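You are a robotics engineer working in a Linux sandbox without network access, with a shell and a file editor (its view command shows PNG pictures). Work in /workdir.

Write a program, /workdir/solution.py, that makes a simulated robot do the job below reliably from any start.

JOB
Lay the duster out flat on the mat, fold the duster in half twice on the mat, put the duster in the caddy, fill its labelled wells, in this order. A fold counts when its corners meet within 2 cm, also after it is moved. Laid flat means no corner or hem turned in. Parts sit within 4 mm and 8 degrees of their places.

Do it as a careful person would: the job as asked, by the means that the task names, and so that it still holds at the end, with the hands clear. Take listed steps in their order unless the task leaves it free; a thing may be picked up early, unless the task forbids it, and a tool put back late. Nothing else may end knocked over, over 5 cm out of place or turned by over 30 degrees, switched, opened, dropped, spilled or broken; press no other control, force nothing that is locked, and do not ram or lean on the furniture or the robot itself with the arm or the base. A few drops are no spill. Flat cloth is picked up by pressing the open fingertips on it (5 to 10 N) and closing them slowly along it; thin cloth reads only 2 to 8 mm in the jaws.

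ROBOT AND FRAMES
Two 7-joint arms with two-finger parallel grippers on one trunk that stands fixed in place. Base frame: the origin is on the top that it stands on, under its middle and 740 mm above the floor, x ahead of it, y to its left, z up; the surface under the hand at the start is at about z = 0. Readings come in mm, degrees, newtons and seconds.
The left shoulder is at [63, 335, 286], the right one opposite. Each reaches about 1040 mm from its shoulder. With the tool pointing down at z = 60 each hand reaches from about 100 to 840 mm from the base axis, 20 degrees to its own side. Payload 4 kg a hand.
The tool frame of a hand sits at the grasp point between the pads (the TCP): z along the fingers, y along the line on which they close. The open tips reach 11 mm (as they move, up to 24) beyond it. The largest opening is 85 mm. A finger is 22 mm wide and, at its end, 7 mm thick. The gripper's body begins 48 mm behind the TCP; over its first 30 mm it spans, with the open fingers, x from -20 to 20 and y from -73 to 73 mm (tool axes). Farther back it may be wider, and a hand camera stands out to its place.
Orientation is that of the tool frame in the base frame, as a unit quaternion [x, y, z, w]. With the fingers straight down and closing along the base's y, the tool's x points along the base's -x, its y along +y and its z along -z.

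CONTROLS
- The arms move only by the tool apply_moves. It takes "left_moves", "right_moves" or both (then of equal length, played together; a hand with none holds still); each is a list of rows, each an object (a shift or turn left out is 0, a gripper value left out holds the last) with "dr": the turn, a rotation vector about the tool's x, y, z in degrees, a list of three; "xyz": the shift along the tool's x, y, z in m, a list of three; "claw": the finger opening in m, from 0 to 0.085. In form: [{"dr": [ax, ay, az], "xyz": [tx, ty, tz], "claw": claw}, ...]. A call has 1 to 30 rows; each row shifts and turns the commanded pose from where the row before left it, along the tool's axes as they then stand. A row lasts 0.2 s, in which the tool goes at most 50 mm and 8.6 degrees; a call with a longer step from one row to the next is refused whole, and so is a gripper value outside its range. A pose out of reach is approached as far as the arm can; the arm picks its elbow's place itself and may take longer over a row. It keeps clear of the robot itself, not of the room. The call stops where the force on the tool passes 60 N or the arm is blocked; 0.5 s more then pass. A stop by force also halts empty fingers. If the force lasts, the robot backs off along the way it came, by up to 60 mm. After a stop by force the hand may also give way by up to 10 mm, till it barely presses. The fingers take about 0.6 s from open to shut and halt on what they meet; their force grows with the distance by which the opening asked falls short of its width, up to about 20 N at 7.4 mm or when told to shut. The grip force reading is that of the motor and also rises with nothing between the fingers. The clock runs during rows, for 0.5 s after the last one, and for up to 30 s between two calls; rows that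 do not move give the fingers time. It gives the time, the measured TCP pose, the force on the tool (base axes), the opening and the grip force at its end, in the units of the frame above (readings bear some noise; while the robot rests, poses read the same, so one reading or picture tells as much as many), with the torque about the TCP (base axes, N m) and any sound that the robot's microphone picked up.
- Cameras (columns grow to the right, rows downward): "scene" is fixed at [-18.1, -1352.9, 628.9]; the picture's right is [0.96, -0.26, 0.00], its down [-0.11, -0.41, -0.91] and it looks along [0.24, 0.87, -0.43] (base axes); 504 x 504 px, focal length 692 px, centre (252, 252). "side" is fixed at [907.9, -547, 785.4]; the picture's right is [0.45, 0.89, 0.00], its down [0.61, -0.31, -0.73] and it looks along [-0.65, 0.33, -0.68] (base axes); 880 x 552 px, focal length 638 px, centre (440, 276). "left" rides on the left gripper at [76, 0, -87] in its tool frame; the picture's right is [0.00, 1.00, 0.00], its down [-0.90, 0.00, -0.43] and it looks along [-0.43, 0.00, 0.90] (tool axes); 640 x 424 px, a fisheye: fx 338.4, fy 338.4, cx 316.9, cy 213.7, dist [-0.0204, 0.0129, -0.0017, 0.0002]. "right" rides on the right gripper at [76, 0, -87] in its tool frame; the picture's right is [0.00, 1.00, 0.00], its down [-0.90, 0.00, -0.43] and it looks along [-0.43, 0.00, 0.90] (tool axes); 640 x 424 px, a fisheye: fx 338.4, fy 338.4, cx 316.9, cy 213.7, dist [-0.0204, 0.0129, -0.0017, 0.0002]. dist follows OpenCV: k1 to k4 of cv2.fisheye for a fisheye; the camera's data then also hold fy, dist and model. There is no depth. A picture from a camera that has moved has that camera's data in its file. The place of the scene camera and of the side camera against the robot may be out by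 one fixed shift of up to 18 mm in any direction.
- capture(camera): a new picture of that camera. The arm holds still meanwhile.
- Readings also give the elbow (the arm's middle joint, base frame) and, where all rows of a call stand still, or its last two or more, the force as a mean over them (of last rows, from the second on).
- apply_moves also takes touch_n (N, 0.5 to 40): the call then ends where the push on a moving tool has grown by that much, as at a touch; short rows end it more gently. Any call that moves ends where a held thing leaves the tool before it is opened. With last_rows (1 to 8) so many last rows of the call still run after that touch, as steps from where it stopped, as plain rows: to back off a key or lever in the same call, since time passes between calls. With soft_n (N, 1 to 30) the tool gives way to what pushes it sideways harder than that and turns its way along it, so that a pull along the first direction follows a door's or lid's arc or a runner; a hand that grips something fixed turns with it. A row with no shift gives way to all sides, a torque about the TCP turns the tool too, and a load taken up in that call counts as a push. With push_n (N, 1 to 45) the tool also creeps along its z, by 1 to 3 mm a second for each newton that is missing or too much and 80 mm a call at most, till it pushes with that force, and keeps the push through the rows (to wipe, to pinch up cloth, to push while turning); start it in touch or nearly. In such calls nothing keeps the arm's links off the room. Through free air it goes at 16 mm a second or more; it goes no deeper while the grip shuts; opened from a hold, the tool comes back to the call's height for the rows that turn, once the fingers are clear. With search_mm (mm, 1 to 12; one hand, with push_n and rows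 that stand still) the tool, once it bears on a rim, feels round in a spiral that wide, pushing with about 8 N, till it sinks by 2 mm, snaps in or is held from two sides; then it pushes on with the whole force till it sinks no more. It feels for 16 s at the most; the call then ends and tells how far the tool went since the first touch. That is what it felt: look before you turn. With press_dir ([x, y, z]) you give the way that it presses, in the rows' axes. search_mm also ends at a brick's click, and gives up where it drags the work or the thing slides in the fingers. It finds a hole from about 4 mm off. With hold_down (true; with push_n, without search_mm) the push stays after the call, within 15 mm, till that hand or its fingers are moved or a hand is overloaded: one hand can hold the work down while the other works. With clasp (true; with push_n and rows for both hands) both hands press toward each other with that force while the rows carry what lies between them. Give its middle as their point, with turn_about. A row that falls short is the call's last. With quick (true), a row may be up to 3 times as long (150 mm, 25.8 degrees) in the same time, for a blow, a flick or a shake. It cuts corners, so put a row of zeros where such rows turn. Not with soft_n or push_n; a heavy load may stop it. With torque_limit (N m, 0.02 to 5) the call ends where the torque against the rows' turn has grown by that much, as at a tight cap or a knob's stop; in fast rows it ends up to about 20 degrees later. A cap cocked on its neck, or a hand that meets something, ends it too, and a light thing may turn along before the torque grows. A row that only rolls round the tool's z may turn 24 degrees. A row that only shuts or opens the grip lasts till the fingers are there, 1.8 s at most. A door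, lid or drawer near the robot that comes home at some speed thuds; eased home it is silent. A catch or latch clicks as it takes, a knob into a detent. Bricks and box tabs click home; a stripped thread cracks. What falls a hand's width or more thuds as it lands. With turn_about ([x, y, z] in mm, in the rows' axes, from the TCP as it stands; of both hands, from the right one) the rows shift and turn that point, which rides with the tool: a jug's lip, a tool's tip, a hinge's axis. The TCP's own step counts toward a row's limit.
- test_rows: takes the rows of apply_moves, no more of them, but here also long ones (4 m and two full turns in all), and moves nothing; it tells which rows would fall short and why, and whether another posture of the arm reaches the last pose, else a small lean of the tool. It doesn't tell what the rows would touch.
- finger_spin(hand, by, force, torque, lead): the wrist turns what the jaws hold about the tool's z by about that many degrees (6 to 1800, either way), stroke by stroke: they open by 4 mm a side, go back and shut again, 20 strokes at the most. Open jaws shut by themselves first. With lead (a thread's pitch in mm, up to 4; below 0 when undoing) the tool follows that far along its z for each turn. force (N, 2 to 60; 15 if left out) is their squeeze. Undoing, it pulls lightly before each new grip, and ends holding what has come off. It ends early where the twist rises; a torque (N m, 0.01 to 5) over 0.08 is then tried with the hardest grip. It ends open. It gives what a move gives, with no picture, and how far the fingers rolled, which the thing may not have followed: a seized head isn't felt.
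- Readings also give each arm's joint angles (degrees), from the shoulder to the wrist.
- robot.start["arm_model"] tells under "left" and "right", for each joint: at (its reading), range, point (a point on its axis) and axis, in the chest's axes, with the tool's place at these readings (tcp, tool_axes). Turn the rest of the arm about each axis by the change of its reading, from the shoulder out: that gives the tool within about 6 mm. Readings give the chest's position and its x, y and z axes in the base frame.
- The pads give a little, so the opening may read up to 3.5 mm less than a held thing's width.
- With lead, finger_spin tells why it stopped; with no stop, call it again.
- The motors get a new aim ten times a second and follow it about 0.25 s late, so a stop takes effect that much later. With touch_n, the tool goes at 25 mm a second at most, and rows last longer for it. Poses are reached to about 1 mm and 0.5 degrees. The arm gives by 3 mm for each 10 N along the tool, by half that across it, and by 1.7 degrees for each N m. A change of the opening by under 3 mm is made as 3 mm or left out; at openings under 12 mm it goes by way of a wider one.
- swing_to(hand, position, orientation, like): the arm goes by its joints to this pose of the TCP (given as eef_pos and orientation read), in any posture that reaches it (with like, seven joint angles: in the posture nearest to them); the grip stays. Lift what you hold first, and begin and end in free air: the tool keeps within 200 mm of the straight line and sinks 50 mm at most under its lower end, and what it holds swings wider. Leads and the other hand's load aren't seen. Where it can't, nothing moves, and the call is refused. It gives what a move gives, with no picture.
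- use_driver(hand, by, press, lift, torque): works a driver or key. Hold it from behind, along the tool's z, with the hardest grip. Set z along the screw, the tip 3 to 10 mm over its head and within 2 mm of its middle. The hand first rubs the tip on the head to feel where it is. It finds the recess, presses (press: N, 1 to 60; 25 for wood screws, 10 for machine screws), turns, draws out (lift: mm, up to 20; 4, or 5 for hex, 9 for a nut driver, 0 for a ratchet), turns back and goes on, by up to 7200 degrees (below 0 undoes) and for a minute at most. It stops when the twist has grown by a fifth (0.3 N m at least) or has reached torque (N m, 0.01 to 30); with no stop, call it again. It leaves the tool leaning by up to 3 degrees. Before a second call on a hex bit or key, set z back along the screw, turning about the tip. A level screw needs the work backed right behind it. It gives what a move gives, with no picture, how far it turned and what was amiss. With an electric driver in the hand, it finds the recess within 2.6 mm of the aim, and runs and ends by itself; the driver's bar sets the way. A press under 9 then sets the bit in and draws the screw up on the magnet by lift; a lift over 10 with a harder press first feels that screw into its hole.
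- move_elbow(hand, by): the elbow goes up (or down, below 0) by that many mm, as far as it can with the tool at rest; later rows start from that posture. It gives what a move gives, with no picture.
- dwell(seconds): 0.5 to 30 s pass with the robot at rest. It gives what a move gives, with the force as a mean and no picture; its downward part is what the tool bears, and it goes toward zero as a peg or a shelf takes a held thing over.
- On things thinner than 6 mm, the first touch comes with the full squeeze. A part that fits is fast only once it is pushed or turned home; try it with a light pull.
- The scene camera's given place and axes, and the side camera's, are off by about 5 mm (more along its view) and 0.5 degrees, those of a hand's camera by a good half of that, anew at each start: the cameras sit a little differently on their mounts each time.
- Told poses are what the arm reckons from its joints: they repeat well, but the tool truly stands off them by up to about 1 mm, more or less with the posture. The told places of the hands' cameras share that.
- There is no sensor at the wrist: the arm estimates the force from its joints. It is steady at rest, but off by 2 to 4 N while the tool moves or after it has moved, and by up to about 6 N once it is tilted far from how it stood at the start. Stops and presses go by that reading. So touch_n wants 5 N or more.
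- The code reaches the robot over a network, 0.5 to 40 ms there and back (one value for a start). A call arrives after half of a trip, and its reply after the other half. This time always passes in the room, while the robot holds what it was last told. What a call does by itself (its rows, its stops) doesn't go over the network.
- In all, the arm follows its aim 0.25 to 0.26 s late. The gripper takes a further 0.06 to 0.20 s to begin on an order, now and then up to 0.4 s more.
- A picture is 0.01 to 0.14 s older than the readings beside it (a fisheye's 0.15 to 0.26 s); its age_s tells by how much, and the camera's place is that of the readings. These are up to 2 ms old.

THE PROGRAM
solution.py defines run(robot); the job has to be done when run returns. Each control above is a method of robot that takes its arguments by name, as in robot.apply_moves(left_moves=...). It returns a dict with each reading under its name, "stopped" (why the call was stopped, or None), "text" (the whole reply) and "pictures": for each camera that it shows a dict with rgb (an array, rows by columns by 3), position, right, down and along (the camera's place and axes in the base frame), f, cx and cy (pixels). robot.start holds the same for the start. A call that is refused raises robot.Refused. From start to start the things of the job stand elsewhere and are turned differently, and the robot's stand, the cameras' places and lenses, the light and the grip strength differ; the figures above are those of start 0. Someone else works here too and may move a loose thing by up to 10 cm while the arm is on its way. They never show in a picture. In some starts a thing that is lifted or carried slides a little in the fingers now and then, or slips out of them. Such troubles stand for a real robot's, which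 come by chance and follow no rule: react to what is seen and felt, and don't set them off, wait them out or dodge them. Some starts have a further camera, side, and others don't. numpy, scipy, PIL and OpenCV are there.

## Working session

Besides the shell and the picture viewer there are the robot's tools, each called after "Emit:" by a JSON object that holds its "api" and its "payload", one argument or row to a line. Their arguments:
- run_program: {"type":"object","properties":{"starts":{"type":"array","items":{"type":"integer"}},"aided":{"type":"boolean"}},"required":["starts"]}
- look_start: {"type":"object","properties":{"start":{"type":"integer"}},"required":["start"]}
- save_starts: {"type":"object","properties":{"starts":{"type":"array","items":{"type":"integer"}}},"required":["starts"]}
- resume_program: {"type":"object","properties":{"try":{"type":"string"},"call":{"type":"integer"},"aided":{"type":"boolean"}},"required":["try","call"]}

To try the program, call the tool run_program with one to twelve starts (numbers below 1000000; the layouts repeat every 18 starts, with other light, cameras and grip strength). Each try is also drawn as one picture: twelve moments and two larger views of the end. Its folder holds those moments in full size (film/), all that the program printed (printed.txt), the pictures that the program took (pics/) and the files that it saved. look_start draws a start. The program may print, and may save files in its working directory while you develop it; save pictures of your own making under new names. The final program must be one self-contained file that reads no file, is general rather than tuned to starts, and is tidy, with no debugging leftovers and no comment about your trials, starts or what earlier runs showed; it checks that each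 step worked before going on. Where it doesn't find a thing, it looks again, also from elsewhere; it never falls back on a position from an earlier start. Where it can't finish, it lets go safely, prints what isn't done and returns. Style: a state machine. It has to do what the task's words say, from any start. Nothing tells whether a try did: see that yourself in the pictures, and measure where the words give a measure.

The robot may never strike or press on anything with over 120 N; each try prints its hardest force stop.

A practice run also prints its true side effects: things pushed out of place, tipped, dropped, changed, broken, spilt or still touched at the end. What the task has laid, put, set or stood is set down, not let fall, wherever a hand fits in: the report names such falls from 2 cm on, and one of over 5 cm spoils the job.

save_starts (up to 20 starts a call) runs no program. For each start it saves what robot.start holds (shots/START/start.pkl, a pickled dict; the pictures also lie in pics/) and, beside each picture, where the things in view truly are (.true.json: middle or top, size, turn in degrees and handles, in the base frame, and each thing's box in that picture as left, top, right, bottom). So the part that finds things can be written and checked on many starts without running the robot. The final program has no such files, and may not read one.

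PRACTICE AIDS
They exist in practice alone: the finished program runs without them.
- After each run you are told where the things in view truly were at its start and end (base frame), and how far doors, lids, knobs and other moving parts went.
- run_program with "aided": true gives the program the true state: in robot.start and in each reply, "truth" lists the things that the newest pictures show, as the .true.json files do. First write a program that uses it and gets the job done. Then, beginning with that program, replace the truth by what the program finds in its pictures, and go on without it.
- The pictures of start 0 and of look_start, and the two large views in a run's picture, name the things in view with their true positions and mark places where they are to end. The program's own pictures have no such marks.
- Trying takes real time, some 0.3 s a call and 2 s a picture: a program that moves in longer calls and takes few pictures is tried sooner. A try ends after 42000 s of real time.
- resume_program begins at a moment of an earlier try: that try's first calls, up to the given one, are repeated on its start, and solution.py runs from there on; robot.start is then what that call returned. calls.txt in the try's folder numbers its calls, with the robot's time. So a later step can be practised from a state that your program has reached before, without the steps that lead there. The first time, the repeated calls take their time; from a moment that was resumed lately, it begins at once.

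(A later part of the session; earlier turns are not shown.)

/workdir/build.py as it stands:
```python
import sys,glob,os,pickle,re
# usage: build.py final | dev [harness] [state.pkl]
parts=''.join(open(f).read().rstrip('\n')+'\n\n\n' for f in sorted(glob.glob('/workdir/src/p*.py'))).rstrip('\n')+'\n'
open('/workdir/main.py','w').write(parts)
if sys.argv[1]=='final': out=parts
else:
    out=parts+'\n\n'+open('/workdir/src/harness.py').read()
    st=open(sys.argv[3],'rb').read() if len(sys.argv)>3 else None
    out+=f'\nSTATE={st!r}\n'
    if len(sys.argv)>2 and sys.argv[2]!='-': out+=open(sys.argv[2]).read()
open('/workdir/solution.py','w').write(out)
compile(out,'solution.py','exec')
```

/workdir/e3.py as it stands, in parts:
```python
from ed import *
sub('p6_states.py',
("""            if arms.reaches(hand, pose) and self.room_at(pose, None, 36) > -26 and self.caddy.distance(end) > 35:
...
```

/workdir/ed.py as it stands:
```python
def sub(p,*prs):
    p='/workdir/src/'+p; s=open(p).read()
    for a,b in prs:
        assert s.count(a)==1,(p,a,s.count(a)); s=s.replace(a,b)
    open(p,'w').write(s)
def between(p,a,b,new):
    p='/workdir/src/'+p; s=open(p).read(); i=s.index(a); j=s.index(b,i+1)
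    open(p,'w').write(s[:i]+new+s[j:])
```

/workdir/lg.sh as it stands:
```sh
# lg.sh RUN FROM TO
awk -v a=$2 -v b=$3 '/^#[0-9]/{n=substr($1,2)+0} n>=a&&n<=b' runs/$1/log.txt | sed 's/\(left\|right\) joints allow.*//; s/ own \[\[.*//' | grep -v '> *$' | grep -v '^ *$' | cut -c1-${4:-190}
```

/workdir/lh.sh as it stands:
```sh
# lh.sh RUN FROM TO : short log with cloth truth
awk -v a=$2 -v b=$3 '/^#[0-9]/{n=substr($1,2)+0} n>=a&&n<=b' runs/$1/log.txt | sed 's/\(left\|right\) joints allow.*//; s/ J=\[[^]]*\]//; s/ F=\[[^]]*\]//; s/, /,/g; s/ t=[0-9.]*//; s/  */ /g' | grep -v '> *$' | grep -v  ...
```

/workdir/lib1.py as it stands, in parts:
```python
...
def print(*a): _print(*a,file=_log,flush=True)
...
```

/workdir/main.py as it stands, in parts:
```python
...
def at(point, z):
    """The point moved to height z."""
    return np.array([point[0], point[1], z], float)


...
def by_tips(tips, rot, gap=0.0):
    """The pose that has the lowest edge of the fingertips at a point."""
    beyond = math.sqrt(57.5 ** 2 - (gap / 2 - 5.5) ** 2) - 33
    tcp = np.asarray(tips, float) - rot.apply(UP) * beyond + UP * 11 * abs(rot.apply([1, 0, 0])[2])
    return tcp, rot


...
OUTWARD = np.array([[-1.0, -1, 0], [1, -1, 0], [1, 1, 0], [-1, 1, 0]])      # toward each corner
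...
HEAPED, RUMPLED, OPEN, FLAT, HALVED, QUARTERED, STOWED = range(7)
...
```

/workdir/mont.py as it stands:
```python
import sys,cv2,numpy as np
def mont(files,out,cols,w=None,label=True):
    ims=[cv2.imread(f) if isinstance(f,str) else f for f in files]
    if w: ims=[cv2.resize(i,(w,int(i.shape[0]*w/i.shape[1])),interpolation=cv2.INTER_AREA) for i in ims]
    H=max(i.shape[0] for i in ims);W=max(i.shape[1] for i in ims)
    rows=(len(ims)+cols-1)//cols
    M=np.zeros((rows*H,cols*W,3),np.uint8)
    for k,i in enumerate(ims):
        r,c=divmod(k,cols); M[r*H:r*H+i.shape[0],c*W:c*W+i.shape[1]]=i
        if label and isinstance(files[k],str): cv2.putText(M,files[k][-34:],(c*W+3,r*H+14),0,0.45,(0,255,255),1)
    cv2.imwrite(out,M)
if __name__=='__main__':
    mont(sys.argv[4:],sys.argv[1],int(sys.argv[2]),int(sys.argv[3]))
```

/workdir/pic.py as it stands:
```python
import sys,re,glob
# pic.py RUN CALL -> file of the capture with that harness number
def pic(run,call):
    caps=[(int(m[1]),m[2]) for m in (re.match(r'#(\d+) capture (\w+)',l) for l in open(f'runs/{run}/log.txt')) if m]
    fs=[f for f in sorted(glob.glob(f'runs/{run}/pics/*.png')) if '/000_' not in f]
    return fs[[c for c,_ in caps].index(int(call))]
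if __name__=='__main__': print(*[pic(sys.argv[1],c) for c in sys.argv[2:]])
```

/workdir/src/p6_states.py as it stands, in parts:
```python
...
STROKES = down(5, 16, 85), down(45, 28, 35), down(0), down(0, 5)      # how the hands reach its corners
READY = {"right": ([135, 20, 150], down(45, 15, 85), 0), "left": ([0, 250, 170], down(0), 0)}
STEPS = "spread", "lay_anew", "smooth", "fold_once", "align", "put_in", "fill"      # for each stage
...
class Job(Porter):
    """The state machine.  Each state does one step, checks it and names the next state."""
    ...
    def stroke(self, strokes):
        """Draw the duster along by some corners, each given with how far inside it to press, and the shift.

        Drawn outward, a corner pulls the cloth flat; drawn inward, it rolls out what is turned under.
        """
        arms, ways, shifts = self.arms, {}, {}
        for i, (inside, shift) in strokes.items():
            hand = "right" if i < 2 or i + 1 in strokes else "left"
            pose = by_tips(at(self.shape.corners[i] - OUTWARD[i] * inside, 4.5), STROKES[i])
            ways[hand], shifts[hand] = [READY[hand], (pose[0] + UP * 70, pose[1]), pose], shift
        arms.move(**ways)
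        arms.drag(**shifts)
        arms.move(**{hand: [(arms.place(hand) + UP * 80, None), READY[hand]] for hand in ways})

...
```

```bash
cd /workdir; sh lh.sh 174_start92 100 300 130 | grep -v ' ap [lr] .*gap=\(3[0-9]\|8[0-9]\|0.0\|-\)' | head -120
```

```text
 own [[-98,47,5],[261,45,3],[268,53,1],[-91,56,3]] D 366/366 open 0.53 top 18.0
 own [[-98,47,4],[261,45,3],[268,53,1],[-91,56,3]] D 366/366 open 0.53 top 18.0
#106 ap r [232.7 75.9 28.9] gap=2.4 
 own [[-95,45,4],[258,62,9],[262,59,8],[-87,53,3]] D 357/357 open 0.5 top 18.0
#107 ap r [232.6 75.9 29.9] gap=2.4 
 own [[-95,45,4],[258,62,9],[262,59,7],[-87,53,3]] D 357/357 open 0.5 top 18.0
 own [[-95,45,5],[258,62,9],[262,59,7],[-87,53,3]] D 357/357 open 0.5 top 18.0
#110 ap l [-71.3 81.7 28.9] gap=2.4 
 own [[-92,75,16],[258,62,9],[262,59,7],[-88,55,3]] D 355/355 open 0.48 top 18.0
#111 ap l [-71.3 81.7 29.3] gap=2.1 
 own [[-92,76,18],[258,62,9],[262,59,7],[-88,54,3]] D 355/355 open 0.49 top 18.0
#112 ap l [-71.8 82.2 89.8] gap=2.1 
#112 ap r [232.6 75.8 90. ] gap=2.4 
 own [[-95,75,77],[257,59,63],[268,50,2],[-86,52,3]] D 364/371 open 0.47 top 78.0
#113 ap l [321.7 214.2 420. ] gap=2.1 
#113 ap r [329.8 -62.1 420.8] gap=2.4 
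 own [[310,218,375],[357,-71,395],[404,-58,90],[361,244,99]] D 315/433 open 0.13 top 409.0
 own [[309,218,375],[357,-71,395],[402,-57,89],[344,249,99]] D 321/436 open 0.12 top 409.0
#115 ap l [321.1 217.2 421.7] gap=2.1 stopped in row 2 (right hand): the force on the tool changed by as much as was asked; the co
#115 ap r [331.2 -70.7 421.3] gap=2.4 stopped in row 2 (right hand): the force on the tool changed by as much as was asked; the co
 own [[309,216,378],[359,-80,395],[368,-77,89],[361,220,101]] D 300/420 open 0.11 top 410.0
#116 ap l [ 92.9 210.7 171.9] gap=2.4 
#116 ap r [ 93.6 -69.2 170.9] gap=2.4 
 own [[67,211,135],[122,-86,150],[284,-91,1],[282,185,1]] D 372/395 open 0.47 top 160.0
#117 ap l [-60.3 199.3 36.1] gap=2.1 
#117 ap r [-61.7 -87.5 37.7] gap=2.4 
 own [[-88,197,21],[-34,-99,14],[235,-132,3],[188,187,3]] D 462/462 open 0.81 top 34.0
 own [[-105,206,4],[-37,-105,18],[234,-134,3],[186,190,3]] D 480/480 open 0.85 top 39.0
 own [[-105,208,4],[-31,-107,8],[234,-134,3],[186,190,3]] D 481/481 open 0.85 top 33.0
#121 capture right own [[-105,208,4],[-31,-107,8],[234,-134,3],[186,190,3]] D 481/481 open 0.85 top 33.0
 true caddy [485.1 -82. 13. ] tilt 0
 true tool oil dropper [449. 314.7 54. ] tilt 0
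 true polish tin [593.3 265.2 23. ] tilt 0
 true grease stick [386.1 308.3 40. ] tilt 0
 true round brush [521.8 314. 53. ] tilt 0
 cloth [[-83,-94],[233,-134],[214,184],[-103,206]] sides [318.7 318.7 318.5 300. ] area 0.814 blunt [24.8 15.6 15.6 18.4]
== smooth after call 121 rt=174 cpu=1
 own [[-105,208,5],[-31,-109,8],[234,-134,3],[186,190,3]] D 481/481 open 0.86 top 33.0
 own [[-69,188,4],[-74,-150,3],[230,-128,3],[222,218,3]] D 472/472 open 0.82 top 22.0
 own [[-124,161,3],[-69,-158,3],[214,-151,3],[160,158,3]] D 460/460 open 0.82 top 34.0
#126 capture right own [[-124,161,3],[-69,-158,3],[214,-151,3],[160,158,3]] D 460/460 open 0.82 top 34.0
 cloth [[-93,-186],[211,-152],[187,157],[-123,158]] sides [306.4 309.9 310.6 344.5] area 0.782 blunt [15.6 17. 16.4 18.4]
 > right hand out of reach,approached as far as the arm can: row 16 (row 16: joint 4,7 at its end (1 is at the shoulder); short by
 own [[-124,161,4],[-69,-158,3],[214,-151,3],[163,158,3]] D 460/460 open 0.82 top 35.0
 > right hand out of reach,approached as far as the arm can: row 1 (row 1: joint 4,7 at its end (1 is at the shoulder); short by 3
 own [[-124,161,4],[-69,-158,3],[214,-151,3],[163,158,3]] D 460/460 open 0.82 top 34.0
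!! TROUBLE a move fell short of its pose
== recover after call 128 rt=220 cpu=1
#129 ap l [164. 143.8 28.5] gap=21.6 
#129 ap r [ -70.4 -160.4 58.6] gap=21.9 
 own [[-125,162,4],[-69,-158,3],[214,-151,3],[162,161,2]] D 461/461 open 0.83 top 35.0
#130 ap l [164.2 143.3 185.2] gap=21.9 
#130 ap r [ -71.1 -160.2 184.8] gap=21.9 
 own [[-125,162,4],[-69,-158,3],[214,-151,3],[161,162,3]] D 461/461 open 0.83 top 34.0
#133 capture right own [[-125,162,4],[-69,-158,3],[214,-151,3],[161,162,3]] D 461/461 open 0.83 top 34.0
#135 capture right own [[-125,162,4],[-69,-158,3],[214,-151,3],[161,162,3]] D 461/461 open 0.83 top 34.0
#138 capture right own [[-125,162,4],[-69,-158,3],[214,-151,3],[161,162,3]] D 461/461 open 0.83 top 34.0
#140 capture right own [[-125,162,4],[-69,-158,3],[214,-151,3],[161,162,3]] D 461/461 open 0.83 top 34.0
 cloth [[-96,-181],[211,-150],[189,161],[-123,161]] sides [308.7 311.9 311.8 343.1] area 0.789 blunt [23.3 16.3 17. 19.8]
#142 capture right own [[-125,162,4],[-69,-158,3],[214,-151,3],[161,162,3]] D 461/461 open 0.83 top 34.0
 cloth [[-95,-184],[210,-151],[187,161],[-126,160]] sides [307.3 312.8 313. 344.9] area 0.794 blunt [18.4 17. 15.6 18.4]
== smooth after call 142 rt=285 cpu=4
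 > right hand out of reach,approached as far as the arm can: row 16 (row 16: joint 4 at its end (1 is at the shoulder); short by 2
 own [[-125,162,4],[-69,-158,3],[214,-151,3],[163,161,3]] D 461/461 open 0.83 top 34.0
 > right hand out of reach,approached as far as the arm can: row 1 (row 1: joint 4 at its end (1 is at the shoulder); short by 13.
 own [[-125,162,4],[-69,-158,3],[214,-151,3],[161,161,3]] D 461/461 open 0.83 top 34.0
!! TROUBLE a move fell short of its pose
== recover after call 144 rt=296 cpu=4
#145 ap l [164. 147. 28.5] gap=21.9 
#145 ap r [ -74.2 -159.2 40.7] gap=21.9 
 own [[-125,162,4],[-69,-158,3],[214,-151,3],[160,154,3]] D 461/461 open 0.83 top 35.0
#146 ap l [164.8 146.9 185.3] gap=21.9 
#146 ap r [ -73.7 -159.4 185. ] gap=21.9 
 own [[-125,162,4],[-69,-158,3],[214,-151,3],[161,156,3]] D 461/461 open 0.83 top 35.0
#149 capture right own [[-125,162,4],[-69,-158,3],[214,-151,3],[161,156,3]] D 461/461 open 0.83 top 35.0
#151 capture right own [[-125,162,4],[-69,-158,3],[214,-151,3],[161,156,3]] D 461/461 open 0.83 top 35.0
#153 capture right own [[-125,162,4],[-69,-158,3],[214,-151,3],[161,156,3]] D 461/461 open 0.83 top 35.0
#155 capture right own [[-125,162,4],[-69,-158,3],[214,-151,3],[161,156,3]] D 461/461 open 0.83 top 35.0
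#157 capture right own [[-125,162,4],[-69,-158,3],[214,-151,3],[161,156,3]] D 461/461 open 0.83 top 35.0
#159 capture right own [[-125,162,4],[-69,-158,3],[214,-151,3],[161,156,3]] D 461/461 open 0.83 top 35.0
 cloth [[-94,-181],[213,-150],[189,158],[-121,159]] sides [308. 309.5 309.6 340.9] area 0.785 blunt [23.3 17. 17. 19.1]
#162 capture right own [[-125,162,4],[-69,-158,3],[214,-151,3],[161,156,3]] D 461/461 open 0.83 top 35.0
 cloth [[-96,-184],[211,-152],[186,159],[-126,159]] sides [307.8 311.4 311.5 344.4] area 0.794 blunt [19.8 15.6 15.6 18.4]
== smooth after call 162 rt=376 cpu=8
 > right hand out of reach,approached as far as the arm can: row 16 (row 16: joint 4 at its end (1 is at the shoulder); short by 2
 own [[-125,162,4],[-69,-158,3],[214,-151,3],[161,158,3]] D 461/461 open 0.83 top 35.0
 > right hand out of reach,approached as far as the arm can: row 1 (row 1: joint 4 at its end (1 is at the shoulder); short by 13.
 own [[-125,162,4],[-69,-158,3],[214,-151,3],[162,159,3]] D 461/461 open 0.83 top 34.0
!! TROUBLE a move fell short of its pose
== recover after call 164 rt=387 cpu=8
#165 ap l [163.6 144.5 28.9] gap=21.9 
#165 ap r [ -73.2 -158.2 41.2] gap=21.9 
 own [[-125,162,4],[-69,-158,3],[214,-151,3],[161,163,2]] D 461/461 open 0.84 top 34.0
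#166 ap l [163.4 145.3 184.7] gap=21.9 
#166 ap r [ -72.8 -158.5 184.9] gap=21.9 
 own [[-127,165,3],[-69,-158,3],[214,-153,3],[156,170,3]] D 465/465 open 0.86 top 30.0
#169 capture right own [[-127,165,3],[-69,-158,3],[214,-153,3],[156,170,3]] D 465/465 open 0.86 top 30.0
#171 capture right own [[-127,165,3],[-69,-158,3],[214,-153,3],[156,170,3]] D 465/465 open 0.86 top 30.0
#173 capture right own [[-127,165,3],[-69,-158,3],[214,-153,3],[156,170,3]] D 465/465 open 0.86 top 30.0
#175 capture right own [[-127,165,3],[-69,-158,3],[214,-153,3],[156,170,3]] D 465/465 open 0.86 top 30.0
#177 capture right own [[-127,165,3],[-69,-158,3],[214,-153,3],[156,170,3]] D 465/465 open 0.86 top 30.0
 cloth [[-94,-178],[212,-151],[184,175],[-125,163]] sides [307.3 327.2 309.3 342.7] area 0.807 blunt [34.7 15.5 18.4 19.8]
#179 capture right own [[-127,165,3],[-69,-158,3],[214,-153,3],[156,170,3]] D 465/465 open 0.86 top 30.0
 cloth [[-97,-181],[211,-151],[182,175],[-128,162]] sides [309.5 327.9 310.2 345.1] area 0.813 blunt [22.7 17. 17. 17. ]
== smooth after call 179 rt=464 cpu=11
 > right hand out of reach,approached as far as the arm can: row 16 (row 16: joint 4,7 at its end (1 is at the shoulder); short by
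 own [[-127,165,3],[-69,-158,3],[214,-153,3],[156,170,2]] D 465/465 open 0.86 top 30.0
 > right hand out of reach,approached as far as the arm can: row 1 (row 1: joint 4,7 at its end (1 is at the shoulder); short by 1
 own [[-127,165,3],[-69,-158,3],[214,-153,3],[156,169,2]] D 465/465 open 0.86 top 30.0
!! TROUBLE a move fell short of its pose
== recover after call 181 rt=479 cpu=11
#182 ap l [160.2 161.5 28.8] gap=21.9 
#182 ap r [ -74.2 -155.6 47.2] gap=21.9 
 own [[-127,165,3],[-69,-158,3],[214,-153,3],[157,157,2]] D 465/465 open 0.85 top 32.0
#183 ap l [159.9 160.7 183.7] gap=21.9 
#183 ap r [ -74.5 -155.7 185.1] gap=21.9 
 own [[-127,165,3],[-69,-158,3],[214,-153,3],[156,164,3]] D 465/465 open 0.86 top 31.0
#185 capture right own [[-127,165,3],[-69,-158,3],[214,-153,3],[156,164,3]] D 465/465 open 0.86 top 31.0
#187 capture right own [[-127,165,3],[-69,-158,3],[214,-153,3],[156,164,3]] D 465/465 open 0.86 top 31.0
#189 capture right own [[-127,165,3],[-69,-158,3],[214,-153,3],[156,164,3]] D 465/465 open 0.86 top 31.0
```

```bash
cd /workdir; python mont.py a.png 2 640 $(python pic.py 174_start92 121 126); sh lg.sh 174_start92 121 126 230
```

```text
#121 capture right
      true caddy [485.1 -82.   13. ] tilt 0
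      true tool oil dropper [449.  314.7  54. ] tilt 0
      true polish tin [593.3 265.2  23. ] tilt 0
      true grease stick [386.1 308.3  40. ] tilt 0
      true round brush [521.8 314.   53. ] tilt 0
   cloth [[-83, -94], [233, -134], [214, 184], [-103, 206]] sides [318.7 318.7 318.5 300. ] area 0.814 blunt [24.8 15.6 15.6 18.4]
== smooth after call 121 rt=174 cpu=1
#122 t=239.1 ap l [193.5 171.6  28.7] F=[1.1 0.1 3.6] gap=0.0 J=[ 55  50   0  85   0  46 -10] 
#122 t=239.1 ap r [-58.8 -70.3  28.6] F=[ 0.2 -0.6 -1.7] gap=0.0 J=[ 97  34  17 139 -46  28 -77] 
#123 t=243.0 ap l [237.4 206.1  28.2] F=[-5.3 -4.6  6.7] gap=0.0 J=[51 54 -1 75  0 52 -6] 
#123 t=243.0 ap r [ -71.1 -107.7   27.7] F=[2.6 4.9 3.7] gap=0.0 J=[102  33  12 143 -53  24 -79] 
#124 t=246.0 ap l [  2.6 254.2 165.7] F=[ 1.8  1.3 -0.5] gap=0.0 J=[ 46  16  -2 118   1  46  -4] 
#124 t=246.0 ap r [135.7  19.7 147.8] F=[ 0.1 -1.5  0.9] gap=0.0 J=[ 52  14  13 128  -4  54 -37] 
#125 t=248.2 ap l [-68.  271.1 299.7] F=[ 0.5  0.8 -2. ] gap=85.2 J=[ 43  -4  -2 112   0  72   0] 
#125 t=248.2 ap r [ 91.3  -8.  378.1] F=[ 0.1 -1.4 -1.1] gap=85.2 J=[ 68 -27   3 114   6  81 -20] 
#126 capture right
   cloth [[-93, -186], [211, -152], [187, 157], [-123, 158]] sides [306.4 309.9 310.6 344.5] area 0.782 blunt [15.6 17.  16.4 18.4]
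```

View /workdir/a.png

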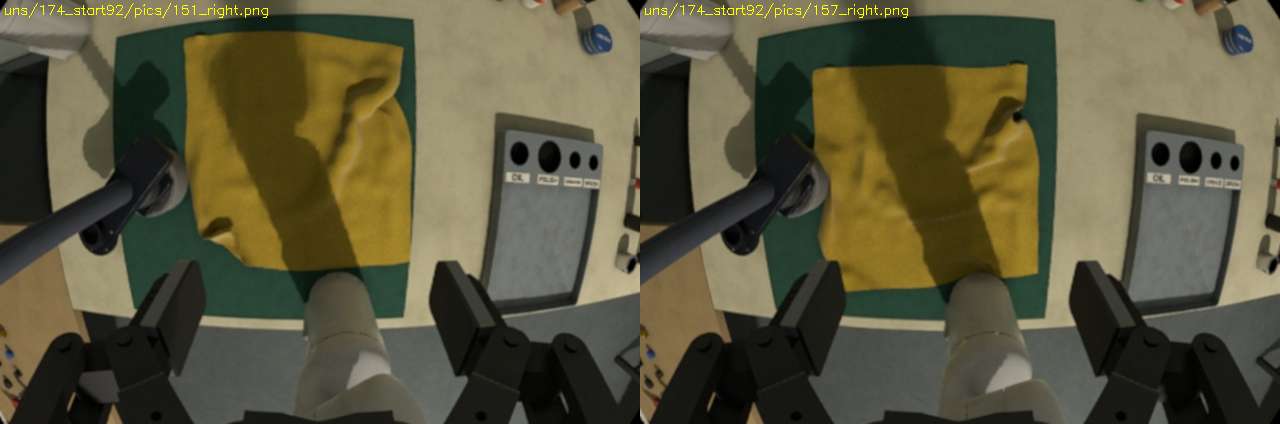

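```bash
cd /workdir; cat > e4.py <<'EOF'
from ed import *
sub('p6_states.py',
("""            pose = by_tips(at(self.shape.corners[i] - OUTWARD[i] * inside, 4.5), STROKES[i])
""","""            place = np.maximum(self.shape.corners[i] - OUTWARD[i] * inside, NEAREST[hand])
            pose = by_tips(at(place, 4.5), STROKES[i])
"""),
("""READY = {""","""NEAREST = {"right": [-90, -128, 0], "left": [-150, 100, 0]}           # the least u and v of a stroke
READY = {"""))
EOF
python e4.py; grep -h ' ap r ' runs/16[57]_*/log.txt | python -c "
import sys,re,numpy as np
P=[]
for l in sys.stdin:
    m=re.search(r' r \[(.*?)\].*gap=(\S+)',l); p=list(map(float,m[1].split()))
    if p[2]<32 and p[1]<-60 and p[0]<300 and float(m[2])<1: P.append(p)
P=np.array(P)
for s in (P[P[:,0]<50],P[P[:,0]>50]): print(len(s),np.percentile(s,[0,2,10,50],axis=0).round())
"
cat > x7.py <<'EOF'
# redo the first fold once
STOP='fill'; NOREC=False
_al=Job.align; _n=[0]
def _align(self):
    _n[0]+=1
    if _n[0]<=1: self.stage=RUMPLED; return 'choose'
    return _al(self)
Job.align=_align
EOF
python build.py dev x7.py
```

```text
69 [[ -79. -120.   27.]
 [ -77. -118.   28.]
 [ -74. -113.   28.]
 [ -71. -110.   28.]]
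86 [[ 210. -114.   27.]
 [ 213. -114.   27.]
 [ 230. -113.   28.]
 [ 241. -110.   30.]]
```

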